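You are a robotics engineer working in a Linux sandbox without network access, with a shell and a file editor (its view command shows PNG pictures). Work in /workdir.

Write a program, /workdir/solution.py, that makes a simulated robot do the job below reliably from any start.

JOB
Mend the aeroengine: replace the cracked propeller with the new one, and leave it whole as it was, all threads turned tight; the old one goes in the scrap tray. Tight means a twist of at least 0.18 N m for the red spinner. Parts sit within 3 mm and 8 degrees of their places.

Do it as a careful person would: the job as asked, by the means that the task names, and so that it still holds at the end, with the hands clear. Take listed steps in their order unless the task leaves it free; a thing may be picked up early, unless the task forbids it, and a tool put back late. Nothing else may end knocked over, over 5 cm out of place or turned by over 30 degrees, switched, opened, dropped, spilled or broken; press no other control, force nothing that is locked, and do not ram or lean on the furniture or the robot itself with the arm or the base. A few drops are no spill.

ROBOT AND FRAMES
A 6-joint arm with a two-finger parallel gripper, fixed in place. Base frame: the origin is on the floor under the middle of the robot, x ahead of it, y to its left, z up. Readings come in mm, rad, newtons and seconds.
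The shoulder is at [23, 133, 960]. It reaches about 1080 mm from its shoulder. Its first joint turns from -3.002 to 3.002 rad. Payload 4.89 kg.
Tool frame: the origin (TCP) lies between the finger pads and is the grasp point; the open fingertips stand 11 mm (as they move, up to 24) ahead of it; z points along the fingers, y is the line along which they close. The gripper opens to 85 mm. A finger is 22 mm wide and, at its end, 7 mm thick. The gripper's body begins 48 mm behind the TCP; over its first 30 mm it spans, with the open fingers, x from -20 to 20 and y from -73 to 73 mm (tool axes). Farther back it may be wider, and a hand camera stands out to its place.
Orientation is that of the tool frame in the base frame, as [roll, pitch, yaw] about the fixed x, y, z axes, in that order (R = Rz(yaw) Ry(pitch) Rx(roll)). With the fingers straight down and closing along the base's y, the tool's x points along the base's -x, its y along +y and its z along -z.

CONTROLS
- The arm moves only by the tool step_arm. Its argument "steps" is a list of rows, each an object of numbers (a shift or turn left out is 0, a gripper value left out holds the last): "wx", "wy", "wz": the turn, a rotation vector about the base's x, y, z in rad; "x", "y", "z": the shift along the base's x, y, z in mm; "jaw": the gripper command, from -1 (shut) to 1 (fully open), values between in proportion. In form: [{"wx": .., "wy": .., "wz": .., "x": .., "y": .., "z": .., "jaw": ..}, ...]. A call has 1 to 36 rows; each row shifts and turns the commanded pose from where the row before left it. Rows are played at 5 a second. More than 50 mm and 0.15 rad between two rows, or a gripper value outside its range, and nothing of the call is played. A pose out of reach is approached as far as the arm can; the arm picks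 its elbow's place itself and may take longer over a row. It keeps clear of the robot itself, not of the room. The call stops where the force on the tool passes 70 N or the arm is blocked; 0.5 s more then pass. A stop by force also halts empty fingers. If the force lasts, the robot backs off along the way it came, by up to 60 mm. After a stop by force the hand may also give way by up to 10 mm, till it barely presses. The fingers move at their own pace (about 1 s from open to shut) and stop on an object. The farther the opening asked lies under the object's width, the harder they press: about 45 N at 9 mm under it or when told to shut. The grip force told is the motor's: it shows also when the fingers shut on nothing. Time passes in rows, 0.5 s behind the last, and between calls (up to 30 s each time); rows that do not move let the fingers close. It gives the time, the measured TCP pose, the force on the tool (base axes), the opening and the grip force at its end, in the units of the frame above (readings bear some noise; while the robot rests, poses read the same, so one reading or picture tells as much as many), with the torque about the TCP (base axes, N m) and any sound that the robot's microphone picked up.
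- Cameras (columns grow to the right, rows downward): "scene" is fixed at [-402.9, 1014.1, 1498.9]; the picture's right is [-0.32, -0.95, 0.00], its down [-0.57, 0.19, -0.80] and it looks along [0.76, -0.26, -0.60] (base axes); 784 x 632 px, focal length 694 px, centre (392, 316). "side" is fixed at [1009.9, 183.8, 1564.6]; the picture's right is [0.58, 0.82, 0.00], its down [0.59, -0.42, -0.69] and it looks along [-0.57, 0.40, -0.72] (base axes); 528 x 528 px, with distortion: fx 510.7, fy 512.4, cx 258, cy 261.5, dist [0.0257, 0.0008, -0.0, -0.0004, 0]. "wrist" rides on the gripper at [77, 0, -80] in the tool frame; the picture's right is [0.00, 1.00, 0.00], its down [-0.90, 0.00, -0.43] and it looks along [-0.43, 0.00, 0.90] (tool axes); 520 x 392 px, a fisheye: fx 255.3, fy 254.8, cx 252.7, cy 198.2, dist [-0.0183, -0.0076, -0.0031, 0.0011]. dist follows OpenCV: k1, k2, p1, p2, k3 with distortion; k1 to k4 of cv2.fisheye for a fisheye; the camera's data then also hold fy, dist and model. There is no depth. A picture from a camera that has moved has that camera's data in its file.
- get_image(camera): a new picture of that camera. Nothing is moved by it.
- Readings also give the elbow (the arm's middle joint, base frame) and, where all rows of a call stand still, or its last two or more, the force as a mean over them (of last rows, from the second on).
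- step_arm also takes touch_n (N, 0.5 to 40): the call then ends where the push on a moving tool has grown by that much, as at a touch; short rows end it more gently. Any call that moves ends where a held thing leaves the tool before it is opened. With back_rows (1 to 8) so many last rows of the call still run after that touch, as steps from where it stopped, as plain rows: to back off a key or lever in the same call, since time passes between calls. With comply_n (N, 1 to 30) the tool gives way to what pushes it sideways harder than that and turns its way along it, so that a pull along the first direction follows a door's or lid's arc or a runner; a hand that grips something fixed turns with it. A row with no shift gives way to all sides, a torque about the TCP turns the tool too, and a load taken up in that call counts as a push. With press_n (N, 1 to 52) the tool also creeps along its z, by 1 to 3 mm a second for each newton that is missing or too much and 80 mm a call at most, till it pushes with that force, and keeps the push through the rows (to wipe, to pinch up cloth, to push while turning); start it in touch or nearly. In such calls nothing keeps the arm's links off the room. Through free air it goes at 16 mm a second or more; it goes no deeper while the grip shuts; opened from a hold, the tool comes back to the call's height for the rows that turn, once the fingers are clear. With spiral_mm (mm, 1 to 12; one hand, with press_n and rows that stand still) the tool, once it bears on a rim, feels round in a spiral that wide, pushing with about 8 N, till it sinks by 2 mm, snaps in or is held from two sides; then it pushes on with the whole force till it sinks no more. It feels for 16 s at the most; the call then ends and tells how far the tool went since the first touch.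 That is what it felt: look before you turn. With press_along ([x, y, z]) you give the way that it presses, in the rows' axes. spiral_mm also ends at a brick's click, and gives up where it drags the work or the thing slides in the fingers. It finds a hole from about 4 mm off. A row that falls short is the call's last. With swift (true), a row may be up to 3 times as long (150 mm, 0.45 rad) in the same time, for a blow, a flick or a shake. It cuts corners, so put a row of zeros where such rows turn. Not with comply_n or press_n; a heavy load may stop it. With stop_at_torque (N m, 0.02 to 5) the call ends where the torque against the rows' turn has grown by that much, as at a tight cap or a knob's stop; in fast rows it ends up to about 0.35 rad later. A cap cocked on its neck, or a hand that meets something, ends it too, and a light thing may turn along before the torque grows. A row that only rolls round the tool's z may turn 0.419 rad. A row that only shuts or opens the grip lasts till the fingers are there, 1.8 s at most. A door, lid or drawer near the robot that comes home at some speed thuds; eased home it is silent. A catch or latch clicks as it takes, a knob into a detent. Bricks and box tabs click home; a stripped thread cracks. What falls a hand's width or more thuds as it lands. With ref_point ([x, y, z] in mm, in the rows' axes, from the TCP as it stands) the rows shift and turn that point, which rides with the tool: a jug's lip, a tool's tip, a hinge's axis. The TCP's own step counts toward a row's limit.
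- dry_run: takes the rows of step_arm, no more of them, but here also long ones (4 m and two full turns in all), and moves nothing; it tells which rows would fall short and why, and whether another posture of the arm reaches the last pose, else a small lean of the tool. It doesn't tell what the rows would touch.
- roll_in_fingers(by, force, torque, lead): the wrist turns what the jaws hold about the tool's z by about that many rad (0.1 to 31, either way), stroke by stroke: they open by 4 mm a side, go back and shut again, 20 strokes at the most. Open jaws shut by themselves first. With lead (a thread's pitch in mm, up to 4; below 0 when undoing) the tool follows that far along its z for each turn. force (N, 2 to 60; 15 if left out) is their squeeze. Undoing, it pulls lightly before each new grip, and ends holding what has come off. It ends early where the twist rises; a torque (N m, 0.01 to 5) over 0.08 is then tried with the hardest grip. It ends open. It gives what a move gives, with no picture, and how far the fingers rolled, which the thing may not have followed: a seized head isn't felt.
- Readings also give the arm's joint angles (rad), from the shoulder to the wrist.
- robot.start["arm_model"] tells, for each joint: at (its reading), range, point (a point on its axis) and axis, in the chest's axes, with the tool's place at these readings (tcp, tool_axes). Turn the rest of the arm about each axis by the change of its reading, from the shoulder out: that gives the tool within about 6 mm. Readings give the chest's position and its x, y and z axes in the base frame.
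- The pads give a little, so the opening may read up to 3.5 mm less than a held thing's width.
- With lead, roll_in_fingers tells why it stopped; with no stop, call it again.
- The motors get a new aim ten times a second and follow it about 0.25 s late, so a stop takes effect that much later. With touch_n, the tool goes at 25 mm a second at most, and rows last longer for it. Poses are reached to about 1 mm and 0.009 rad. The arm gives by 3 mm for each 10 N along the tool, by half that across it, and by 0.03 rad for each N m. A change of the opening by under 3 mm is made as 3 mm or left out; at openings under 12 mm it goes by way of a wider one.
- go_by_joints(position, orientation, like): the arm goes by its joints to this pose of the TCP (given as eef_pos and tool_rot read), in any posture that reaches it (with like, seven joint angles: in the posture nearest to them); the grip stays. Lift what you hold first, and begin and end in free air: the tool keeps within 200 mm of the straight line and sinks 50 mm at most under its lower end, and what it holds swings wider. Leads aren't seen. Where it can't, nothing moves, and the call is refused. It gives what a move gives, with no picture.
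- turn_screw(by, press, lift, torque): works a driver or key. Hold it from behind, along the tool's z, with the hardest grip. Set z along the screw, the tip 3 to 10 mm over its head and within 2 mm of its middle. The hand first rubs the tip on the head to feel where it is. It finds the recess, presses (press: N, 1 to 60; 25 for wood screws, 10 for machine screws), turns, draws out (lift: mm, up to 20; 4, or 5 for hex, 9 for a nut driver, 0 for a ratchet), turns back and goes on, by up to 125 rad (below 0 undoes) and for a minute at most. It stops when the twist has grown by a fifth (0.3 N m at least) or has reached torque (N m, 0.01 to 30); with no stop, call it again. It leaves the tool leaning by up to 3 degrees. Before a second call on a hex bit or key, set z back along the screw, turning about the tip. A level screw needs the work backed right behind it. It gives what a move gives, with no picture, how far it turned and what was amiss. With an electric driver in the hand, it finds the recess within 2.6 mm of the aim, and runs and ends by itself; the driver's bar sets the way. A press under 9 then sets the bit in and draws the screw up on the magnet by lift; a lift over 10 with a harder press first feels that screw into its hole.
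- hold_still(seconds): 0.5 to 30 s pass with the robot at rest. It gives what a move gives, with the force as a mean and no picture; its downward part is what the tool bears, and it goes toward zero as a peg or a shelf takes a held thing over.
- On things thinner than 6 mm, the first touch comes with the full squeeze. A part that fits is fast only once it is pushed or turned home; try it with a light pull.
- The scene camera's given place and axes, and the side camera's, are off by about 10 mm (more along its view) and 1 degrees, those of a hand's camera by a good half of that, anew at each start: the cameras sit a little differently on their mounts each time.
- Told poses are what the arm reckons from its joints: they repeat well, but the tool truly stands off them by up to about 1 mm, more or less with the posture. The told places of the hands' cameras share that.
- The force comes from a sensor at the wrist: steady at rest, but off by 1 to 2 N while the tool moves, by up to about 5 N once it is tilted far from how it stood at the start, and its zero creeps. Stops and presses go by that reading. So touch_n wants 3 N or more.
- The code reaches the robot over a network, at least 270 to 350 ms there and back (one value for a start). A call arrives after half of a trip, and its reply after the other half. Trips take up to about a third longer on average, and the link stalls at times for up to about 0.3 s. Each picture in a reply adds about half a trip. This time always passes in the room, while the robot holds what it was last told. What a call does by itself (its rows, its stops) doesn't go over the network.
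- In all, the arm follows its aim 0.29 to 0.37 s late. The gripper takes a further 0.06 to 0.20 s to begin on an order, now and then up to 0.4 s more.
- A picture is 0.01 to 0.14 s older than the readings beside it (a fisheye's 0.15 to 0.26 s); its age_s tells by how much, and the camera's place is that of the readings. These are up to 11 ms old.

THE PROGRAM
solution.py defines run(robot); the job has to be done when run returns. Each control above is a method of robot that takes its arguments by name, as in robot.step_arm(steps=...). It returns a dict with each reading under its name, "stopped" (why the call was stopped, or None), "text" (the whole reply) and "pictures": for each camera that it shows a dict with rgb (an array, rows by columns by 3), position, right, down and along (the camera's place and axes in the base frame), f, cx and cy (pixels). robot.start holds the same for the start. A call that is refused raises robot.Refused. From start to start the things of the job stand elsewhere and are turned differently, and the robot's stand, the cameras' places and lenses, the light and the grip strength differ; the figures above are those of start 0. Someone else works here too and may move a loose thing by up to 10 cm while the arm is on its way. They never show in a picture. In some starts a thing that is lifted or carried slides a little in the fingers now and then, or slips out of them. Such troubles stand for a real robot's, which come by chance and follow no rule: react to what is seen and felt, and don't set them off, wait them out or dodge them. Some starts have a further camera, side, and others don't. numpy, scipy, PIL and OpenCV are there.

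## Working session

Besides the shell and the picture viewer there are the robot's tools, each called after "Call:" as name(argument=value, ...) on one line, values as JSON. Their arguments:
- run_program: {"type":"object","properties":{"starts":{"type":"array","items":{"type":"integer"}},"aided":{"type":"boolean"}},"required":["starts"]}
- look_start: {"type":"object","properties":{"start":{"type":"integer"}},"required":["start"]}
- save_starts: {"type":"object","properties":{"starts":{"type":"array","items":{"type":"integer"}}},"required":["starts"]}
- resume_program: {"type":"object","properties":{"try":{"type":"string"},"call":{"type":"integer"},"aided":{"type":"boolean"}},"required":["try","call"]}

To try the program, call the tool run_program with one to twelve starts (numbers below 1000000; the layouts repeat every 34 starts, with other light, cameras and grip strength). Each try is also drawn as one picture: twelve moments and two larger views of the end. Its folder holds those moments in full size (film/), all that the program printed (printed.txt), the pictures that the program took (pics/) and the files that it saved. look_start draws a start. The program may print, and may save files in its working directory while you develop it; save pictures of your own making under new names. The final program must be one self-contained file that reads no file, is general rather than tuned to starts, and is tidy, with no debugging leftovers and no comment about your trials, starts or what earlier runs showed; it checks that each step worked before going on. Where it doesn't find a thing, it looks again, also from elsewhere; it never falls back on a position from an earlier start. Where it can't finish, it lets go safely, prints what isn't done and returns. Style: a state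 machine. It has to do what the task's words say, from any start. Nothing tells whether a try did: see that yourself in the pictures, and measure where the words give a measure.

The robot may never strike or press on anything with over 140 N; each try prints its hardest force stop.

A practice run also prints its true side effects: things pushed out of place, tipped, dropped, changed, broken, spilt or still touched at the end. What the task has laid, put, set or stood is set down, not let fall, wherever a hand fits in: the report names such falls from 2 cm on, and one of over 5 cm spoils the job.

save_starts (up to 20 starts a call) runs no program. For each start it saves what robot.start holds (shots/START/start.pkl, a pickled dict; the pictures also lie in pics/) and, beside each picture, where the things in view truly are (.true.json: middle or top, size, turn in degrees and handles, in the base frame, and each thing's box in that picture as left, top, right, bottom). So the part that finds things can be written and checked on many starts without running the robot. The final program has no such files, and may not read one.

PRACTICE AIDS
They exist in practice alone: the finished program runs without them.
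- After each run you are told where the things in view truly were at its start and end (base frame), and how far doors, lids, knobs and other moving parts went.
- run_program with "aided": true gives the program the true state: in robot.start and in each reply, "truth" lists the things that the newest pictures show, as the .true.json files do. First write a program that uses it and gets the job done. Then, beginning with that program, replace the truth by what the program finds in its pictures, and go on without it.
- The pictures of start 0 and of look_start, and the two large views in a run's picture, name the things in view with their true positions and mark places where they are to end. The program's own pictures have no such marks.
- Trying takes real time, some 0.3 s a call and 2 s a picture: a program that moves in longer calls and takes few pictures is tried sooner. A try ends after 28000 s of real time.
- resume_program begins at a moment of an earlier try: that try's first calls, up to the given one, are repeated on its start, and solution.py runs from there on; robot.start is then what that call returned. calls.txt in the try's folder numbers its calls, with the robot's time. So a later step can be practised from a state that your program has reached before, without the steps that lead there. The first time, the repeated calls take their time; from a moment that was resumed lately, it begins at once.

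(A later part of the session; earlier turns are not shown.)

```bash
cd /workdir && ls && ls src && wc -l src/* && cat build.sh && cat src/00_head.py src/05_hand.py src/50_arm.py
```

```text
__pycache__
build.sh
chk.py
crop.py
dev.py
devhook.py
e1.py
e10.py
e11.py
e2.py
e3.py
e4.py
e5.py
e6.py
e7.py
e8.py
e9.py
ed.py
exp.py
final.py
lay.py
lg.sh
lib0.py
mont.py
mounts.pkl
pics
runs
shots
shots.py
showlog.py
solution.py
src
start0
summ.py
t1.py
t10.py
t11.py
t12.py
t13.py
t14.py
t15.py
t16.py
t17.py
t18.py
t19.py
t2.py
t20.py
t21.py
t22.py
t23.py
t24.py
t25.py
t26.py
t27.py
t28.py
t29.py
t3.py
t30.py
t31.py
t32.py
t33.py
t34.py
t35.py
t36.py
t37.py
t38.py
t39.py
t4.py
t5.py
t6.py
t7.py
t8.py
t9.py
v
worlds.py
x1.py
x_a.py
x_reach.py
x_resume.py
00_head.py
05_hand.py
10_view.py
20_fit.py
30_models.py
40_find.py
50_arm.py
60_world.py
65_sight.py
70_plan.py
80_job.py
  118 src/00_head.py
   40 src/05_hand.py
   68 src/10_view.py
   95 src/20_fit.py
  112 src/30_models.py
  102 src/40_find.py
  156 src/50_arm.py
  121 src/60_world.py
  165 src/65_sight.py
  245 src/70_plan.py
  358 src/80_job.py
 1580 total
#!/bin/bash
cd /workdir; cat src/*.py > final.py; if [ "$1" = final ]; then cp final.py solution.py; else cat final.py devhook.py $1 > solution.py; fi; python3 -m py_compile solution.py && wc -l solution.py
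"""Replaces the cracked propeller of a model aeroengine.

The hand camera finds the things by colour and fits their outlines; it is calibrated on the spot against the mat
and the engine. A state machine takes spinner, hub plate and cracked propeller off, lays the propeller in the scrap
tray, and mounts the new propeller, the plate and the spinner. Lengths are in mm, angles in rad.
"""
from dataclasses import dataclass
from functools import lru_cache
from itertools import islice, product

import cv2
import numpy as np
from scipy.spatial.transform import Rotation


class Trouble(Exception):
    """A step did not work; the job looks again and goes on from what it finds."""


# ---------------------------------------------------------------- geometry

UP = np.array([0.0, 0.0, 1.0])


def unit(v):
    v = np.asarray(v, float)
    return v / np.linalg.norm(v, axis=-1, keepdims=True)


def turn(rotvec):
    return Rotation.from_rotvec(rotvec).as_matrix()


def about_z(angle):
    return turn([0.0, 0.0, angle])


def angle_of(axes):
    return Rotation.from_matrix(axes).as_rotvec()


def tipping(start, end):
    """The shortest turn that takes one direction into another."""
    axis = np.cross(start, end)
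    size = np.linalg.norm(axis)
    return axis / max(size, 1e-9) * np.arctan2(size, start @ end)


def wrap(angle, period=2 * np.pi):
    return (angle + period / 2) % period - period / 2


class Pose:
    def __init__(self, place, axes=None):
        self.place = np.array(place, float)
        self.axes = np.eye(3) if axes is None else np.array(axes, float)

    def __matmul__(self, other):
        return Pose(self.out(other.place), self.axes @ other.axes)

    def inverse(self):
        return Pose(-self.place @ self.axes, self.axes.T)

    def out(self, points):
        return np.asarray(points, float) @ self.axes.T + self.place

    def into(self, points):
        return (np.asarray(points, float) - self.place) @ self.axes

    def nudged(self, change, axes=None):
        """Shifted and turned about its origin, along `axes` (its own if left out)."""
        axes = self.axes if axes is None else axes
        change = np.asarray(change, float)
        return Pose(self.place + axes @ change[:3], turn(axes @ change[3:]) @ self.axes)

    def shifted(self, shift):
        return Pose(self.place + shift, self.axes)

    def at_height(self, z):
        return Pose([*self.place[:2], z], self.axes)

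    def backed(self, distance):
        return self.shifted(-distance * self.axes[:, 2])

    def levelled(self):
        return Pose(self.place, turn(tipping(self.axes[:, 2], UP)) @ self.axes)

    def apart(self, other):
        """The level distance to another pose."""
        return np.linalg.norm((self.place - other.place)[:2])

    @property
    def yaw(self):
        return np.arctan2(self.axes[1, 0], self.axes[0, 0])

    @property
    def tilt(self):
        return np.arccos(min(1.0, abs(self.axes[2, 2])))


def ring(radius, z, count, x=0.0):
    angle = np.arange(count) * 2 * np.pi / count
    return np.stack([x + radius * np.cos(angle), radius * np.sin(angle), np.full(count, float(z))], -1)


def sides(corners):
    return list(zip(corners, np.roll(corners, -1, 0)))


def rectangle(half):
    return sides(np.array([(-1, -1), (1, -1), (1, 1), (-1, 1)]) * half)


def dotted(lines, spacing):
    return np.vstack([np.linspace(start, end, int(np.linalg.norm(end - start) / spacing) + 1, endpoint=False)
                      for start, end in lines])


# ---------------------------------------------------------------- shape of the hand

DOWN = np.diag([1.0, -1.0, -1.0])
FULL_GAP = 85.0
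# Balls (x, y, z, radius) round the gripper's body and the camera.
HAND_BALLS = np.array([(0, 0, -105, 45), (0, 0, -135, 45), (0, 0, -170, 46), (0, 0, -205, 48), (0, 0, -242, 52),
                       (78, 0, -92, 27), (52, 0, -104, 26)], float)


def fingertip(gap):
    """How far the fingertips stand ahead of the TCP at this opening."""
    return 24.0 - 57.2 * (1 - np.sqrt(1 - ((gap / 2 - 6.2) / 57.2) ** 2))


def finger_pieces(gap):
    """Points on the convex pieces of the fingers and the palm, in the tool frame; the two fingertips come first."""
    pad, tip, knuckle = gap / 2, fingertip(gap), 61 + 0.14 * gap
    outlines = [
        (11, [(pad, tip), (pad + 7.5, tip), (pad + 7.5, tip - 38), (pad, tip - 38)]),
        (14, [(pad + 1, tip - 38), (pad + 14, tip - 36), (pad + 31, tip - 50), (pad + 1, tip - 52)]),
        (14, [(pad + 31, tip - 50), (knuckle, -70), (knuckle, -82), (30, -85), (pad + 10, tip - 52)]),
        (20, [(pad, tip - 42), (pad + 12, tip - 42), (20, -80), (6, -80)]),
        (20, [(0, -63), (42, -63), (42, -85), (0, -85)])]
    return [np.array([(x, side * y, z) for x in np.linspace(-half, half, 4)
                      for y, z in dotted(sides(np.array(outline, float)), 8)])
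            for half, outline in outlines for side in (-1, 1)]


@lru_cache(maxsize=None)
def hand_balls(gap):
    points = np.vstack(finger_pieces(gap))
    return np.vstack([np.column_stack([points, np.zeros(len(points))]), HAND_BALLS])


def fingertip_corners(gap):
    """The corners of both fingertips, finger by finger."""
    return np.array([[(x, side * (gap / 2 + y), fingertip(gap)) for x in (-11, 11) for y in (0, 7.5)]
                     for side in (-1, 1)])


# ---------------------------------------------------------------- the arm

UPPER_ARM, FOREARM, WRIST_SIDE, WRIST_BEND, WRIST_TO_TCP = 425.0, 392.0, 134.0, 100.0, 242.0
ROLL_LIMIT, SPARE_REACH = 2.85, 3.0


class Arm:
    def __init__(self, robot):
        self.robot = robot
        start = robot.start
        self.shoulder = np.add(start["chest position"], start["arm_model"]["point"][0])
        self.held = 0.0  # the width of what the fingers hold
        self.read(start)
        self.camera_on_tool = self.tool.inverse() @ View(start["pictures"]["wrist"]).told
        self.mount, self.gains = np.zeros(6), np.ones(3)

    def read(self, reply):
        self.tool = Pose(reply["eef_pos"], Rotation.from_euler("xyz", reply["tool_rot"]).as_matrix())
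        self.gap = float(np.clip(reply["finger_gap"], 0, FULL_GAP))
        self.squeeze, self.moment = reply["gripper_force"], np.array(reply["moment"])
        stopped = reply["stopped"] or ""
        if self.held and (self.gap < 0.6 * self.held or "held thing left" in stopped):
            self.held = 0.0
            raise Trouble("the part slipped out of the fingers")
        return stopped

    def look(self):
        view = View(self.robot.get_image(camera="wrist")["pictures"]["wrist"], self.mount, self.gains)
        self.tool = view.told @ self.camera_on_tool.inverse()
        for piece in finger_pieces(self.gap):
            view.hide(self.tool.out(piece))
        return view

    def swing(self, place):
        """The first joint's angle that puts the wrist there."""
        x, y = (place - self.shoulder)[:2]
        return np.arctan2(y, x) - np.arcsin(WRIST_SIDE / max(np.hypot(x, y), WRIST_SIDE))

    def inward(self, pose):
        """The level direction from there to the shoulder."""
        return unit((self.shoulder - pose.place) * [1, 1, 0])

    def posture(self, tool):
        """Reach to spare, the last joint's angle, and balls round wrist and forearm."""
        along = tool.axes[:, 2]
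        wrist = tool.place - WRIST_TO_TCP * along
        left = about_z(self.swing(wrist))[:, 1]
        outward = unit(np.cross(along, left))
        bend = wrist - WRIST_BEND * outward
        end = bend - WRIST_SIDE * left
        span = np.linalg.norm(end - self.shoulder)
        back = (self.shoulder - end) / span
        rise = np.arccos(np.clip((span ** 2 + FOREARM ** 2 - UPPER_ARM ** 2) / (2 * span * FOREARM), -1, 1))
        elbow = end + FOREARM * (turn(rise * left) @ back)
        centres = np.vstack([np.linspace(wrist, bend, 3), np.linspace(bend, end, 4), np.linspace(end, elbow, 10)])
        roll = np.arctan2(np.cross(-outward, tool.axes[:, 0]) @ -along, -outward @ tool.axes[:, 0])
        return UPPER_ARM + FOREARM - span, roll, np.column_stack([centres, np.full(len(centres), 48.0)])

    def upright(self, place, roll=0.0):
        """The tool straight down, with the camera toward the robot and then turned by `roll`."""
        place = np.array(place, float)
        return Pose(place, about_z(self.swing(place) + np.pi + roll) @ DOWN)

    def behind(self, tool, distance):
        """The pose backed along the fingers by this distance, or as far as the arm reaches."""
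        while distance > 2 and self.posture(tool.backed(distance))[0] < SPARE_REACH + 1:
            distance -= 2
        return tool.backed(distance)

    def way(self, start, goal, step, turn_step):
        """Poses on the line to the goal, turning the way round that the last joint allows."""
        leans = [tipping(-UP, pose.axes[:, 2]) for pose in (start, goal)]
        yaws = [Pose(pose.place, turn(-lean) @ pose.axes).yaw for pose, lean in zip((start, goal), leans)]
        expected = self.posture(goal)[1] - self.posture(start)[1] + wrap(self.swing(goal.place) - self.swing(start.place))
        spin = expected + wrap(yaws[1] - yaws[0] - expected)
        count = int(max(np.linalg.norm(goal.place - start.place) / step,
                        (abs(spin) + np.linalg.norm(leans[1] - leans[0])) / turn_step)) + 1
        return [Pose(start.place + t * (goal.place - start.place),
                     turn(leans[0] + t * (leans[1] - leans[0])) @ about_z(yaws[0] + t * spin) @ DOWN)
                for t in np.arange(1, count + 1) / count]

    def move(self, goal, step=30.0, **guards):
        """Goes straight to the goal; returns why it stopped short, if it did."""
        poses = [self.tool] + self.way(self.tool, goal, step, min(0.14, step / 100))
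        rows = [dict(zip(("x", "y", "z", "wx", "wy", "wz"),
                         map(float, [*(after.place - before.place), *angle_of(after.axes @ before.axes.T)])))
                for before, after in zip(poses, poses[1:])] + [{"x": 0.0}]
        for first in range(0, len(rows), 36):
            stopped = self.read(self.robot.step_arm(steps=rows[first:first + 36], **guards))
            if stopped:
                return stopped
        return ""

    def go(self, goal, step=30.0, **guards):
        stopped = self.move(goal, step, **guards)
        if stopped:
            raise Trouble(f"a move was cut short ({stopped})")

    def settle(self, goal):
        """Goes the last bit, and once more if the arm stands off."""
        for _ in range(3):
            if np.linalg.norm(goal.place - self.tool.place) < 0.4 and \
                    np.linalg.norm(angle_of(goal.axes @ self.tool.axes.T)) < 0.006:
                return
            self.go(goal, 8)

    def feel(self, distance, force=4.0):
        """Goes down until it touches; tells whether it did."""
        return bool(self.move(self.tool.shifted(-distance * UP), 2.0, touch_n=force))

    def stay(self, rows=3, **guards):
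        return self.read(self.robot.step_arm(steps=[{"x": 0.0}] * rows, **guards))

    def draw_back(self, distance):
        """Backs off along the fingers, giving way where something binds."""
        goal = self.behind(self.tool, distance)
        for _ in range(4):
            left = (self.tool.place - goal.place) @ goal.axes[:, 2]
            if not self.move(self.tool.backed(left), 5.0, touch_n=7):
                return
            self.stay(comply_n=2)
        raise Trouble("the hand is caught")

    def set_gap(self, gap):
        self.held = 0.0
        self.read(self.robot.step_arm(steps=[{"jaw": float(2 * min(gap / FULL_GAP, 1) - 1)}]))
        self.stay(1)

    def close(self, width):
        """Shuts the fingers; tells whether they hold something about this wide."""
        self.set_gap(0)
        if self.squeeze > 5 and abs(self.gap - width) < 4.5:
            self.held = self.gap
        return self.held > 0

    def roll(self, direction, squeeze, torque):
        """Turns what the jaws hold along its thread until the robot tells of an end."""
        self.held = 0.0
        for _ in range(3):
            stopped = self.read(self.robot.roll_in_fingers(
                by=31 * direction, force=squeeze, torque=torque, lead=THREAD_PITCH * direction))
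            if stopped:
                return stopped
        return "it turns without end"

    def twist(self, torque):
        """Turns the shut hand the tightening way, bit by bit; tells whether the twist rose to this torque."""
        self.stay(5)
        unloaded = self.moment[2]
        for _ in range(20):
            stopped = self.read(self.robot.step_arm(steps=[{"wz": -0.01}] * 6 + [{"x": 0.0}] * 5, stop_at_torque=torque))
            if stopped or self.moment[2] - unloaded > torque:
                return not stopped or "torque grew" in stopped
        return False
```

```bash
cd /workdir && cat src/80_job.py
```

```text
# ---------------------------------------------------------------- the job

TIGHT_TWIST = 0.28
SEAT_PLAY, SQUARE = 2.5, 0.07
MOST_STEPS, MOST_TROUBLES = 150, 14


class Job:
    """The state machine: each state is a method that returns the next one."""

    def __init__(self, robot):
        self.robot = robot
        self.arm, self.world = Arm(robot), World()
        self.plan = Planner(self.arm, self.world)
        self.start_height = self.arm.tool.place[2]
        self.whole_mat = None  # a picture of it
        self.part = None  # the part being worked on
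        self.grip = None  # its pose in the tool frame while it is held
        self.measured = self.held_well = self.scrapped = self.tight = False

    @property
    def load(self):
        return None if self.grip is None else self.grip.out(self.part.skin)

    def travel(self, goal):
        for stop in self.plan.route(goal, self.load):
            self.arm.go(stop)

    def look_at(self, place, height=175, roll=0.0):
        self.travel(self.plan.viewpoint(place, height, roll, self.load))
        return self.arm.look()

    def overview(self, mat, along, z):
        """A picture of the mat from its near side."""
        tool = Pose([*mat.out([along, -40, 0])[:2], z], about_z(mat.yaw - np.pi / 2) @ DOWN)
        while self.arm.posture(tool)[0] < 5 * SPARE_REACH:
            tool = tool.shifted(10 * self.arm.inward(tool))
        self.arm.go(tool, 40)
        return self.arm.look()

    def first_sights(self):
        """Sets of pictures to look for the mat in: the fixed cameras, then the hand's from several sides."""
        pictures = self.robot.start["pictures"]
        for name in ("scene", "side"):
            if name in pictures:
                yield [View(pictures[name]), View(pictures["wrist"])]
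        for bearing in (0.0, 0.8, 1.6, -0.8):
            self.arm.go(self.arm.upright([*(about_z(bearing) @ [650, 0, 0])[:2], self.start_height]), 40)
            yield [self.arm.look()]

    def survey(self):
        """Finds the mat from high up, where two pictures tell its level, then the engine on it."""
        arm, world = self.arm, self.world
        for views in self.first_sights():
            rough = spot_mat(views, Pose([300, 0, 0]), (700, 1000), arm.shoulder[2] - np.arange(20, 321, 40))
            if rough is None:
                continue
            views = [self.overview(rough, along, self.start_height) for along in (-120, 120)]
            rough = spot_mat(views, rough, (250, 250), rough.place[2] + np.arange(-120, 121, 20))
            world.mat = rough and fit_mat(views, rough)
            if world.mat:
                break
        else:
            raise Trouble("the mat is not to be seen")
        arm.gains *= white_balance(views, world.mat)
        self.whole_mat = self.overview(world.mat, 0, world.level + 280)
        world.engine = find_fixture([self.whole_mat], world, ENGINE, None, 0.4)
        if world.engine is None:
            raise Trouble("the engine is not to be seen")
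        world.leaflet = find_leaflet([self.whole_mat], world)
        return self.measure

    def feel_spinner(self):
        """Touches the spinner's tip with the shut fingers; returns how much higher it is than reckoned."""
        arm = self.arm
        top = self.world.seat(RED_SPINNER).place + SPINNER_HALF * UP
        above = arm.upright(top + 22 * UP)
        while arm.posture(above.backed(fingertip(0)))[0] < 4 * SPARE_REACH and above.tilt < 0.3:
            above = above.nudged([0, 0, 0, 0, -0.03, 0])
        self.travel(above.nudged([0, 3.5, -fingertip(0), 0, 0, 0]))
        arm.set_gap(0)
        if not arm.feel(44):
            raise Trouble("the spinner was not felt")
        rise = arm.tool.out([0, 0, fingertip(0)])[2] - top[2]
        arm.go(arm.tool.backed(8), 8)
        arm.set_gap(FULL_GAP)
        return rise

    def measure(self):
        arm, world = self.arm, self.world
        views = [self.look_at(world.engine.place, 205, roll) for roll in (-1.5, 1.5, 0)]
        world.engine = find_fixture(views[-1:], world, ENGINE, world.engine, 0.4) or world.engine
        views.insert(0, self.whole_mat)
        arm.mount = calibrate(views, world, arm.mount, 10)
        rise = self.feel_spinner() * UP
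        world.mat, world.engine = world.mat.shifted(rise), world.engine.shifted(rise)
        views.append(arm.look())
        arm.mount = calibrate(views, world, arm.mount, 0)
        pin_angle = find_pin_angle(views, world)
        if pin_angle is None:
            raise Trouble("the cracked propeller is not to be seen on the engine")
        world.pin_angle, world.leaflet = pin_angle, find_leaflet(views, world)
        world.tray = find_fixture(views[:1], world, TRAY, None, 0.45)
        self.measured = True
        return self.choose

    def refresh(self, view):
        """Follows whatever the picture shows; anything loose may have been moved."""
        world = self.world
        engine = find_fixture([view], world, ENGINE, world.engine, 0.45) if view.shows(world.engine) else None
        world.engine = engine or world.engine
        if world.tray and view.shows(world.tray):
            world.tray = find_fixture([view], world, TRAY, world.tray, 0.45) or world.tray
        world.leaflet = world.leaflet or find_leaflet([view], world)
        for part, last in list(world.loose.items()):
            pose = find_loose(view, world, part) if view.shows(last) else None
            if pose:
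                world.loose[part] = pose
            elif part is self.part:
                world.forget(part)
        return engine is not None

    def choose(self):
        world = self.world
        top = next(reversed(world.stack), None)
        self.part = next((part for part in PARTS if world.pose_of(part) is None), None)
        if self.part or world.tray is None:
            return self.find
        unseated = top and (not self.tight if top is RED_SPINNER else world.stack[top] > SEAT_PLAY)
        if NEW_PROPELLER in world.loose and not self.plan.square_grasp(NEW_PROPELLER, world.loose[NEW_PROPELLER]):
            self.part = NEW_PROPELLER
        elif OLD_PROPELLER in world.stack or unseated:
            self.part = top
        else:
            self.part = world.wanted if self.scrapped else OLD_PROPELLER
        return self.grasp if self.part else self.inspect

    def find(self):
        """Looks for a missing part, or the tray, all along the mat and from several sides."""
        world, part = self.world, self.part
        places = [world.mat.out([x, 0, 0]) for x in (-230, -80, 70, 220)]
        places.sort(key=lambda place: np.linalg.norm(place - self.arm.tool.place))
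        if part is None:
            places.sort(key=lambda place: -world.mat.into(place)[0])
        self.arm.set_gap(FULL_GAP)
        for (roll, area), place in product(((0, WORK_AREA), (1.4, WORK_AREA + 70), (-1.4, WORK_AREA + 140)), places):
            view = self.look_at(place, 175, roll)
            self.refresh(view)
            if part is None:
                world.tray = find_fixture([view], world, TRAY, None, 0.45)
            else:
                self.spot(view, part, area)
            if world.pose_of(part) if part else world.tray:
                return self.choose
        raise Trouble(f"the {part.kind.name if part else TRAY.name} is not to be seen")

    def spot(self, view, part, area):
        world = self.world
        pose = find_loose(view, world, part, area)
        if pose:
            world.loose[part] = pose
        elif view.shows(world.engine) and all(other.seat < part.seat for other in world.stack):
            above = find_on_shaft(view, world, part)
            if above is not None:
                world.stack[part] = above

    def approach(self, plan, hover):
        """Goes over the planned station and looks, until the plan holds still."""
        arm = self.arm
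        station = plan()
        for _ in range(5):
            if station is None:
                raise Trouble(f"the hand has no room for the {self.part.kind.name}")
            if self.grip is None and abs(arm.gap - station.opening) > 3:
                arm.set_gap(station.opening)
            self.travel(hover(station.tool))
            view = arm.look()
            if self.grip is not None:
                self.follow_grip(view)
            engine_seen = self.refresh(view)
            if self.grip is None and self.world.pose_of(self.part) is None:
                raise Trouble(f"the {self.part.kind.name} is gone from its place")
            if not engine_seen and station.tool.apart(self.world.engine) < FOOT_RADIUS:
                raise Trouble("the engine is gone from its place")
            before, station = station, plan()
            if station and station.tool.apart(before.tool) < 4 and abs(station.opening - before.opening) < 3 and \
                    np.linalg.norm(angle_of(station.tool.axes @ before.tool.axes.T)) < 0.1:
                arm.settle(hover(station.tool))
                return station
        raise Trouble(f"the place for the {self.part.kind.name} does not hold still")

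    def follow_grip(self, view):
        grip = find_in_hand(view, self.arm.tool, self.part, self.grip)
        self.grip = grip or self.grip
        self.held_well = grip is not None and grip.tilt < SQUARE and abs(grip.place[0]) < 9 and \
            grip.place[2] < fingertip(self.arm.gap) + 0.5

    def grasp(self):
        arm, world, part = self.arm, self.world, self.part
        if part in world.loose and not part.round and self.plan.grasp(part) is None:
            return self.drag
        station = self.approach(lambda: self.plan.grasp(part), lambda tool: arm.behind(tool, APPROACH))
        if arm.move(station.tool, 5, touch_n=6) and np.linalg.norm(station.tool.place - arm.tool.place) > 3:
            raise Trouble(f"the fingers met something beside the {part.kind.name}")
        grip = arm.tool.inverse() @ world.pose_of(part)
        if part is RED_SPINNER and part in world.stack:
            self.tight = False
            if not any("come off" in arm.roll(-1, 30, torque) for torque in (0.4, 0.6)):
                raise Trouble("the spinner does not come off")
        by_blade = abs(grip.into([0, 0, fingertip(0)])[0]) > BLADE[1, 0]
        if not arm.close(BLADE_THICK if by_blade else 2 * part.half[1]):
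            raise Trouble(f"the fingers missed the {part.kind.name}")
        self.grip = squeezed(grip, by_blade)
        self.scrapped &= part is not OLD_PROPELLER
        world.forget(part)
        arm.draw_back(APPROACH)
        self.follow_grip(arm.look())
        return self.deliver

    def drag(self):
        """Slides a hemmed-in propeller into the open with a fingertip."""
        arm, part = self.arm, self.part
        station = self.approach(lambda: self.plan.dragging(part), lambda tool: arm.behind(tool, APPROACH))
        arm.go(station.tool.shifted(8 * UP), 5, touch_n=5)
        if not arm.feel(16):
            raise Trouble(f"the fingertip missed the {part.kind.name}")
        arm.go(arm.tool.shifted(station.slide), 5, press_n=6, press_along=[0, 0, -1])
        self.world.loose[part] = self.world.loose[part].shifted(station.slide)
        arm.go(arm.tool.shifted(15 * UP), 5)
        arm.draw_back(APPROACH)
        self.refresh(arm.look())
        return self.choose

    def deliver(self):
        return self.mount if self.part is self.world.wanted and self.scrapped and self.held_well else self.set_down

    def let_go(self, opening):
        self.arm.set_gap(opening)
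        self.grip = None

    def set_down(self):
        arm, world, part = self.arm, self.world, self.part
        plan = self.plan.scrapping if part is OLD_PROPELLER else self.plan.parking
        station = self.approach(lambda: plan(part, self.grip), lambda tool: arm.behind(tool, APPROACH))
        arm.go(station.tool.shifted(14 * UP), 5, touch_n=5)
        if not arm.feel(30):
            raise Trouble(f"the {part.kind.name} met no ground")
        world.loose[part] = world.resting(part, arm.tool @ self.grip)
        sink = abs(arm.tool.axes[2, 1]) * (station.opening - arm.gap) / 2
        if sink > 2:  # the lower finger of a leaning hand needs room to open
            arm.go(arm.tool.shifted((sink - 1) * UP), 5)
        self.let_go(station.opening)
        arm.draw_back(APPROACH)
        self.refresh(arm.look())
        if part is OLD_PROPELLER:
            self.scrapped = world.in_tray(part)
        return self.choose

    def mount(self):
        arm, world, part = self.arm, self.world, self.part
        clear = SHAFT_TOP + 14 - (part.seat - part.half[2])
        station = self.approach(lambda: self.plan.mounting(part, self.grip), lambda tool: tool.shifted(clear * UP))
        if not self.held_well:
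            return self.set_down
        seated = station.tool.place[2] + (THREAD_LENGTH if part is RED_SPINNER else 0.0)
        if not arm.feel(clear + 6):
            raise Trouble(f"the {part.kind.name} missed the shaft")
        for attempt in range(5):
            if arm.tool.place[2] < seated + SEAT_PLAY:
                break
            if attempt == 4 or arm.tool.apart(station.tool) > 6:
                raise Trouble(f"the {part.kind.name} does not go down the shaft")
            arm.stay(press_n=8, spiral_mm=4)
        if part is RED_SPINNER:
            return self.tighten
        world.stack[part] = 0.0
        self.let_go(station.opening)
        arm.draw_back(APPROACH)
        return self.choose

    def tighten(self):
        """Runs the spinner down with a light grip, then turns it tight with the wrist."""
        arm, world = self.arm, self.world
        self.grip, world.stack[RED_SPINNER] = None, 0.0
        for _ in range(3):
            station = self.plan.grasp(RED_SPINNER)
            if station is None or "twist" not in arm.roll(1, 10, 0.06):
                break
            arm.go(station.tool, 14, touch_n=6)
            self.tight = arm.close(2 * SPINNER_RADIUS) and arm.twist(TIGHT_TWIST)
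            self.let_go(station.opening)
            if self.tight:
                arm.draw_back(APPROACH)
                return self.choose
        raise Trouble("the spinner does not get tight")

    def inspect(self):
        """The stack is as high as it was, and the cracked propeller lies in the tray."""
        world = self.world
        self.refresh(self.look_at(world.engine.place, 205))
        if abs(self.feel_spinner()) > SEAT_PLAY:
            self.tight = False
            raise Trouble("the spinner is not home")
        self.part = OLD_PROPELLER
        self.refresh(self.look_at(world.tray.place, 205))
        self.scrapped = world.in_tray(OLD_PROPELLER)
        if not self.scrapped:
            raise Trouble("the cracked propeller is not in the tray")
        print("The new propeller is on, the spinner is tight and the cracked propeller lies in the tray.")
        return None

    def recover(self):
        """Backs off and looks at how things stand."""
        arm, world = self.arm, self.world
        arm.stay(6)
        if self.grip is None or not arm.held:
            self.let_go(max(arm.gap, 2 * PLATE_RADIUS + PLAYS[1]))
        if world.engine is None or arm.tool.place[2] < world.level + SHAFT_TOP + APPROACH:
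            arm.draw_back(APPROACH if world.engine else 0)
        if not self.measured:
            return self.survey
        self.part = self.part if self.grip else None
        self.refresh(self.look_at(world.engine.place, 205))
        return self.deliver if self.grip else self.choose

    def seek_free_place(self):
        station = self.plan.parking(self.part, self.grip)
        if station:
            self.travel(self.arm.behind(station.tool, APPROACH))

    def give_up(self):
        """Sets down what the hand holds, opens it and says what is left to do."""
        arm, world = self.arm, self.world
        steps = [self.seek_free_place, lambda: arm.feel(200)] if self.grip else []
        for step in steps + [lambda: self.let_go(arm.gap + PLAYS[1]), lambda: arm.draw_back(APPROACH)]:
            try:
                step()
            except (Trouble, self.robot.Refused) as trouble:
                print(f"Trouble in letting go: {trouble}.")
        undone = [f"mounting the {part.kind.name}" for part in MENDED
                  if OLD_PROPELLER in world.stack or world.stack.get(part, np.inf) > SEAT_PLAY]
        undone += [] if self.tight else ["tightening the spinner"]
        undone += [] if self.scrapped else ["scrapping the cracked propeller"]
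        print("Not done:", ", ".join(undone) or "the last check")


def run(robot):
    job = Job(robot)
    state, steps, troubles = job.survey, 0, 0
    while state:
        steps += 1
        if steps > MOST_STEPS or troubles > MOST_TROUBLES:
            state = job.give_up
        try:
            state = state()
        except (Trouble, robot.Refused) as trouble:
            print(f"Trouble in {state.__name__}: {trouble}.")
            state, troubles = job.recover, troubles + 1
```

```bash
cd /workdir && cat src/10_view.py src/20_fit.py src/30_models.py src/40_find.py
```

```text
# ---------------------------------------------------------------- cameras

class View:
    """A picture with its camera; `mount` corrects the told place (shift and turn), `gains` the colour cast."""

    def __init__(self, picture, mount=np.zeros(6), gains=1.0):
        self.smooth = cv2.GaussianBlur(np.float32(picture["rgb"]) * np.float32(gains), (0, 0), 0.8)
        self.focal = np.array([picture["f"], picture.get("fy", picture["f"])], float)
        self.middle = np.array([picture["cx"], picture["cy"]], float) - 0.5
        self.fisheye = picture.get("model") == "fisheye"
        self.dist = np.zeros(5)
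        if picture.get("dist") is not None:
            self.dist[:len(picture["dist"])] = picture["dist"]
        axes = np.array([picture["right"], picture["down"], picture["along"]], float).T
        self.told = Pose(picture["position"], Rotation.from_matrix(axes).as_matrix())
        self.camera = self.told.nudged(mount)
        self.valid = np.ones(self.smooth.shape[:2], np.uint8)
        if self.fisheye:
            rows, cols = np.indices(self.valid.shape)
            self.valid[np.hypot(cols - self.middle[0], rows - self.middle[1]) > 1.02 * self.focal[0]] = 0

    def hide(self, points):
        """Marks what a convex body covers as not valid."""
        outline = cv2.convexHull(self.project(points).astype(np.float32))
        cv2.fillConvexPoly(self.valid, np.round(outline).astype(np.int32), 0)

    def _stretch(self, angle):
        k, a2 = self.dist, angle * angle
        return 1 + a2 * (k[0] + a2 * (k[1] + a2 * (k[2] + a2 * k[3])))

    def project(self, points):
        c = self.camera.into(points)
        if self.fisheye:
            radius = np.maximum(np.hypot(c[..., 0], c[..., 1]), 1e-9)
            angle = np.arctan2(radius, c[..., 2])
            flat = c[..., :2] * (angle * self._stretch(np.minimum(angle, 1.4)) / radius)[..., None]
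        else:
            flat = c[..., :2] / np.maximum(c[..., 2:], 1e-3)
            r2 = np.minimum((flat ** 2).sum(-1, keepdims=True), 1.0)
            flat = flat * (1 + r2 * (self.dist[0] + r2 * self.dist[1]))
        return flat * self.focal + self.middle

    @staticmethod
    def sample(image, pixels):
        pixels = np.clip(np.asarray(pixels), -1e4, 1e4).astype(np.float32)
        lead = pixels.shape[:-1]
        flat = pixels.reshape(-1, 2)
        padded = np.pad(flat, ((0, 512 - len(flat) % 512), (0, 0))).reshape(-1, 512, 2)
        values = cv2.remap(image, padded, None, cv2.INTER_LINEAR)
        return values.reshape((-1,) + image.shape[2:])[:len(flat)].reshape(lead + image.shape[2:])

    def sees(self, points):
        return self.sample(self.valid, self.project(points)) > 0

    def shows(self, pose):
        """Whether a thing there would be near enough, and well within the picture."""
        offset = self.camera.into(pose.place)
        return np.linalg.norm(offset) < 400 and unit(offset)[2] > 0.7

    def along_ray(self, pose, z):
        """The pose at another height that shows at the same place in the picture."""
        ray = pose.place - self.camera.place
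        return pose.shifted(ray * (z - pose.place[2]) / ray[2])

    def colours(self, points):
        return self.sample(self.smooth, self.project(points))


# ---------------------------------------------------------------- fitting outlines to pictures

ANY, DARKER = np.zeros(3), -np.ones(3) / 2
REDDER, TEALER = np.array([0.7, -1.4, 0.0]), np.array([-1.5, 1.5, 0.0])
OPPONENT = np.array([[0.4, 0.4, 0.4], [1.0, -1.0, 0.0], [0.4, 0.4, -0.8]]).T


def edge(points, along, tint=ANY):
    """Rows of edge points, their direction (inside on the left) and the colour step expected inward."""
    return np.hstack(np.broadcast_arrays(points, along, tint))


def line_edge(start, end, count, tint=ANY):
    start, end = np.array(start, float), np.array(end, float)
    return edge(start + np.outer((np.arange(count) + 0.5) / count, end - start), unit(end - start), tint)


def ring_edge(radius, z, count, x=0.0, tint=ANY):
    return edge(ring(radius, z, count, x), np.cross(UP, ring(1, 0, count)), tint)


def convex_edge(cloud, eye, count, tint):
    """The silhouette of a convex body about the origin."""
    look = unit(-eye)
    first = unit(np.cross(look, [0.3, 0.9, 0.1]))
    side = ring(1, 0, count)[:, :2] @ np.array([first, np.cross(first, look)])
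    offset = cloud - eye
    points = cloud[np.argmax((offset @ side.T) / (offset @ look)[:, None], 0)]
    return edge(points, np.cross(side, look), tint)


class Sighting:
    """A model's edges as one picture shows them, and the colour edges that lie near them."""

    def __init__(self, view, model, pose, reach):
        edges = model(pose.into(view.camera.place))
        self.count = len(edges)
        edges = edges[view.sees(pose.out(edges[:, :3]))]
        self.view, self.points = view, edges[:, :3]
        pixels = view.project(pose.out(self.points))
        along = view.project(pose.out(self.points + 0.1 * edges[:, 3:6])) - pixels
        self.normals = unit(along[:, ::-1] * [-1, 1] + 1e-12)
        steps = np.arange(-np.ceil(2 * reach) - 3, np.ceil(2 * reach) + 4) / 2
        colours = view.sample(view.smooth, pixels[:, None] + steps[:, None] * self.normals[:, None])
        step = colours[:, :-4] - colours[:, 4:]
        tinted = np.einsum("ndc,nc->nd", step, edges[:, 6:])
        strength = np.where(edges[:, 6:].any(1, keepdims=True), tinted, np.linalg.norm(step @ OPPONENT, axis=-1))
        strength = strength / (colours.mean((1, 2))[:, None] + 25)
        left, here, right = strength[:, :-2], strength[:, 1:-1], strength[:, 2:]
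        offsets = steps[3:-3] + 0.25 * (right - left) / np.maximum(2 * here - left - right, 1e-9)
        worth = np.where((here > left) & (here >= right), np.clip(here, 0, None), 0)
        worth = worth / (worth + 0.12)
        best = np.argmax(worth * np.exp(-0.5 * (steps[3:-3] / (0.7 * reach)) ** 2), 1)[:, None]
        self.weights = np.take_along_axis(worth, best, 1)[:, 0]
        self.offsets = np.where(self.weights > 0, np.take_along_axis(offsets, best, 1)[:, 0], 0)
        self.targets = (pixels * self.normals).sum(1) + self.offsets

    def misses(self, pose):
        return (self.view.project(pose.out(self.points)) * self.normals).sum(1) - self.targets


def fit_edges(layout, spread, reaches):
    """Finds the numbers x, each about 0 by `spread`, for which layout(x) = [(view, model, pose)] fits best.

    Returns x and the share of the edges that the pictures confirm.
    """
    spread = np.array(spread, float)
    free = np.flatnonzero(spread)
    x = np.zeros(len(spread))

    def misses(at):
        return np.concatenate([seen.misses(pose) for seen, (_, _, pose) in zip(sightings, layout(at))])

    for reach in reaches:
        sightings = [Sighting(view, model, pose, reach) for view, model, pose in layout(x)]
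        trust = np.concatenate([seen.weights for seen in sightings])
        if len(trust) < 8:
            return x, 0.0
        miss = misses(x)
        slopes = np.stack([(misses(x + 1e-3 * spread * np.eye(len(x))[k]) - miss) / 1e-3 for k in free], 1)
        change = np.zeros(len(free))
        for scale in np.geomspace(reach, max(0.5, reach / 5), 6):
            weighted = slopes.T * trust ** 2 / (1 + ((miss + slopes @ change) / scale) ** 2) ** 2
            change = -np.linalg.solve(weighted @ slopes + np.eye(len(free)), weighted @ miss + x[free] / spread[free])
        x[free] += change * spread[free]
    sightings = [Sighting(view, model, pose, 1.5) for view, model, pose in layout(x)]
    confirmed = np.concatenate([np.minimum(seen.weights / 0.55, 1) * (np.abs(seen.offsets) < 1) for seen in sightings])
    return x, confirmed.sum() / max(len(confirmed), 0.6 * sightings[0].count)


def fit_pose(views, model, guess, spread, axes=None, reaches=(6, 4, 3, 2, 1.5)):
    x, quality = fit_edges(lambda x: [(view, model, guess.nudged(x, axes)) for view in views], spread, reaches)
    return guess.nudged(x, axes), quality


# ---------------------------------------------------------------- shapes of the things

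MAT_HALF, MAT_THICK = np.array([275.0, 110.0]), 9.0
TRAY_HALF, TRAY_HEIGHT, TRAY_FLOOR = np.array([102.0, 44.5]), 24.0, 4.0
LEAFLET_HALF, LEAFLET_DEEP, LEAFLET_TOP = 210.0, 193.0, np.array([140.0, 262.0])
SPINNER_RADIUS, SPINNER_HALF = 15.0, 17.7
PLATE_RADIUS, PLATE_HALF = 17.0, 4.5
BLADE_REACH, BLADE_THICK, HUB_HALF = 84.0, 6.0, np.array([16.0, 13.0, 7.0])
HUB_HOLES = ((4.4, 14, 0), (2.4, 8, -11), (2.4, 8, 11))
# Sections of a blade: distance from the middle, half chord, half thickness, pitch angle.
BLADE = np.array([[20, 8.8, 4.0, 0.67], [30, 10.0, 3.0, 0.55], [42, 12.3, 2.4, 0.43], [55, 12.7, 2.0, 0.35],
                  [68, 11.1, 1.8, 0.27], [76, 8.6, 1.7, 0.25], [82, 4.2, 1.6, 0.22]])
# The engine, from the middle of its foot.
CYLINDER_STEP = 2 * np.pi / 7
FOOT_RADIUS, FLANGE_TOP, SHAFT_TOP = 66.3, 88.0, 122.0
ROCKER_PLACE, ROCKER_HALF = np.array([74.9, 7.0, 65.0]), np.array([3.0, 3.7])


def slab_edge(half, low, high, eye, tint):
    edges = []
    for start, end in rectangle(half):
        along = unit(end - start)
        z = low if (eye[:2] - start) @ [along[1], -along[0]] > 0 else high
        edges.append(line_edge([*start, z], [*end, z], int(np.linalg.norm(end - start) / 15), tint))
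    return np.vstack(edges)


def mat_model(eye):
    return slab_edge(MAT_HALF, -MAT_THICK, 0.0, eye, TEALER)


def tray_model(eye):
    return slab_edge(TRAY_HALF, 0.0, TRAY_HEIGHT, eye, ANY)


def leaflet_model(eye):
    """From the front corner next to the mat; x points to the mat, y to the back."""
    return np.vstack([line_edge([0, 0, 0], [0, LEAFLET_DEEP, 0], 16), line_edge([-150, 0, 4], [0, 0, 4], 10),
                      line_edge([0, 0, 4], [0, *(0.7 * LEAFLET_TOP)], 12)])


def rocker_edges():
    """The bright caps at the ends of the seven cylinders."""
    rows = []
    for k, side in product(range(7), (-1, 1)):
        rocker = Pose(np.zeros(3), about_z(k * CYLINDER_STEP)) @ Pose(ROCKER_PLACE * [1, side, 1])
        rows += [line_edge(rocker.out([*start, 0]), rocker.out([*end, 0]), 2, -DARKER)
                 for start, end in rectangle(ROCKER_HALF)[:3]]
    return np.vstack(rows)


ROCKER_EDGES = rocker_edges()


def engine_model(eye):
    foot = ring_edge(FOOT_RADIUS, 2.5, 49, tint=-TEALER)
    return np.vstack([ROCKER_EDGES, foot[foot[:, :2] @ eye[:2] > -1000]])


SPINNER_SKIN = np.vstack([ring(SPINNER_RADIUS, -SPINNER_HALF, 48)] + [
    ring(SPINNER_RADIUS * np.cos(a) ** 1.3, SPINNER_HALF - 23.4 * (1 - np.sin(a)), 48)
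    for a in np.linspace(0, np.pi / 2, 14)])


def spinner_model(eye):
    return convex_edge(SPINNER_SKIN, eye, 40, REDDER)


def plate_model(eye):
    return np.vstack([ring_edge(PLATE_RADIUS, PLATE_HALF, 36), ring_edge(4.3, PLATE_HALF, 14)])


def blade_skin():
    """Rings of points round both blades."""
    reach = np.linspace(BLADE[0, 0], BLADE[-1, 0], 16)
    chord, thick, pitch = (np.interp(reach, BLADE[:, 0], BLADE[:, k])[:, None] for k in (1, 2, 3))
    circle = ring(1, 0, 24)
    across = (chord * circle[:, 0] + 1j * thick * circle[:, 1]) * np.exp(1j * pitch)
    one = np.stack(np.broadcast_arrays(reach[:, None], across.real, across.imag), -1)
    return np.stack([one, one * [-1, -1, 1]])


BLADE_SKIN = blade_skin()


def blades_model(eye):
    side = np.cross([1, 0, 0], -eye)
    edges = []
    for blade in BLADE_SKIN:
        offset = blade - eye
        bearing = (offset @ side) / -(offset[..., 1:] @ eye[1:])
        for pick, way in ((bearing.argmax(1), -1), (bearing.argmin(1), 1)):
            points = blade[np.arange(len(blade)), pick]
            along = unit(np.gradient(points, axis=0))
            edges.append(edge(points, way * along * np.sign(along[:, :1])))
        end = np.sign(blade[0, 0, 0])
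        edges += 3 * [edge([[end * BLADE_REACH, 0, 0]], [0, end, 0])]
    return np.vstack(edges)


def propeller_model(eye):
    top = HUB_HALF[2]
    edges = [blades_model(eye)]
    if eye[2] > 0.25 * np.linalg.norm(eye):
        edges += [ring_edge(radius, top, count, x, DARKER) for radius, count, x in HUB_HOLES]
    for start, end in rectangle(HUB_HALF[:2]):
        edges.append(line_edge([*start, top], [*end, top], 8))
        if start[1] == end[1] and eye[1] / start[1] > 1:
            edges.append(line_edge([*start, -top], [*end, -top], 8))
    return np.vstack(edges)


# ---------------------------------------------------------------- finding things by colour and outline

# Colours: log(red / green), log(blue / green) and log(green), then how far each may be off.
TEAL, WOOD = (-0.43, -0.08, 4.63, 0.26, 0.32, 9), (0.37, -0.47, 4.5, 0.16, 0.20, 9)
GREY = (0.08, -0.10, 4.5, 0.14, 0.18, 9)
RED, YELLOW = (1.30, -0.25, 4.5, 0.55, 0.50, 9), (0.24, -1.10, 4.9, 0.20, 0.58, 9)
OCHRE, BROWN = (0.31, -0.55, 4.7, 0.16, 0.24, 0.7), (0.41, -0.34, 3.7, 0.17, 0.19, 0.65)


def likeness(rgb, colour):
    logs = np.log(rgb + 4)
    traits = np.concatenate([logs[..., ::2] - logs[..., 1:2], logs[..., 1:2]], -1)
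    return 1 / (1 + (((traits - colour[:3]) / colour[3:]) ** 2).sum(-1) ** 2)


def patch(xs, ys, mirrored=False):
    points = np.array(list(product(xs, ys)), float)
    return np.vstack([points, -points]) if mirrored else points


def rings(*radii):
    return np.vstack([ring(radius, 0, 24)[:, :2] for radius in radii])


def spokes(radii, widths, phase):
    return np.vstack([patch(radii, widths) @ about_z((k + phase) * CYLINDER_STEP)[:2, :2].T for k in range(7)])


def blades_pattern(colour, weight):
    reach = np.arange(10, 70, 4)
    return [(patch(reach, (-6, 0, 6), True), colour, weight),
            (patch(reach, (-20, -16, 16, 20), True), colour, -0.6 * weight),
            (patch((74, 78, 82), (-3, 0, 3), True), colour, -0.2 * weight)]


@dataclass(frozen=True, eq=False)
class Kind:
    """How a thing looks: its edges, and patches of colour (points, colour, weight) at `height` over its origin."""
    name: str
    model: object
    pattern: list
    height: float
    period: float = 0.0
    step: float = 2.0


MAT_FACE = patch(np.arange(-265, 266, 10), np.arange(-100, 101, 10))
MAT = Kind("mat", mat_model, [(MAT_FACE, TEAL, 1), (MAT_FACE, WOOD, -1),
                              (dotted(rectangle(MAT_HALF + 15), 10), TEAL, -1)], 0, np.pi, 10)
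TRAY = Kind("scrap tray", tray_model, [(patch(np.arange(-95, 96, 10), np.arange(-38, 39, 9.5)), GREY, 1),
                                       (dotted(rectangle(TRAY_HALF + 14), 10), GREY, -1)], TRAY_HEIGHT / 2, np.pi, 4)
LEAFLET = Kind("leaflet", leaflet_model, [
    (patch((-25, -15, -5), np.arange(5, 190, 8)), GREY, 1), (patch((5, 12), np.arange(-10, 200, 8)), GREY, -0.7),
    (patch(np.arange(-60, 0, 8), (-14, -6)), GREY, -0.3)], 0, 2 * np.pi, 3)
ENGINE = Kind("engine", engine_model, [(spokes((40, 50, 60, 70), (-6, 0, 6), 0), GREY, 1),
                                       (spokes((60, 70, 80), (-6, 0, 6), 0.5), GREY, -1)], 60, CYLINDER_STEP)
SPINNER = Kind("spinner", spinner_model, [(rings(4, 8, 12), RED, 1), (rings(26), RED, -1)], 0)
PLATE = Kind("hub plate", plate_model, [(rings(8, 11, 14), GREY, 1), (rings(23), GREY, -1)], PLATE_HALF)
OLD = Kind("cracked propeller", propeller_model, blades_pattern(BROWN, 1), 1, np.pi)
NEW = Kind("new propeller", propeller_model, blades_pattern(OCHRE, 0.45) + [
    (patch((73, 76, 79), (-2, 0, 2), True), YELLOW, 0.55), (patch((72, 78), (-18, 18), True), YELLOW, -0.35)], 1, np.pi)


def colour_match(views, kind, pose):
    """How well the pictures show the thing's colours there, from 0 to 1."""
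    total = 0.0
    for points, colour, weight in kind.pattern:
        points = pose.out(np.column_stack([points, np.full(len(points), kind.height)]))
        values = np.concatenate([likeness(view.colours(points[view.sees(points)]), colour) for view in views])
        total += weight * values.sum() / max(len(values), len(points) / 2)
    return total


def candidates(views, kind, middle, half, count, yaws=None):
    """The level poses within `half` of the pose `middle`, along its axes, whose colours match best."""
    size = max(np.abs(points).max() for points, _, _ in kind.pattern)
    xs, ys = (np.arange(-reach - size, reach + size, kind.step) for reach in half)
    cells = np.stack([*np.meshgrid(xs, ys), np.zeros((len(ys), len(xs)))], -1)
    points = middle.out(cells) + kind.height * UP
    above = [(view.colours(points), view.sees(points)) for view in views]
    seen = np.maximum(sum(valid for _, valid in above), 1)
    maps = {colour: (sum(likeness(rgb, colour) * valid for rgb, valid in above) / seen).astype(np.float32)
            for _, colour, _ in kind.pattern}
    if yaws is None:
        yaws = np.arange(0, kind.period or 1e-3, min(0.06, 2 * kind.step / size))
    centre = int(1.2 * size / kind.step) + 2
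    scores = np.zeros((len(yaws),) + seen.shape, np.float32)
    for (k, yaw), colour in product(enumerate(yaws), maps):
        kernel = np.zeros((2 * centre + 1, 2 * centre + 1), np.float32)
        for spots, _, weight in (part for part in kind.pattern if part[1] == colour):
            cols, rows = np.round(about_z(yaw)[:2, :2] @ spots.T / kind.step).astype(int) + centre
            np.add.at(kernel, (rows, cols), weight / len(spots))
        scores[k] += cv2.filter2D(maps[colour], -1, kernel, borderType=cv2.BORDER_CONSTANT)
    best = np.where((np.abs(cells[..., :2]) <= half).all(-1), scores.max(0), 0)
    found = []
    while len(found) < count and best.max() > 0.15:
        cell = np.unravel_index(best.argmax(), best.shape)
        found.append(middle @ Pose(cells[cell], about_z(yaws[scores[(slice(None), *cell)].argmax()])))
        best[np.linalg.norm(cells - cells[cell], axis=-1) < 20] = 0
    return found
```

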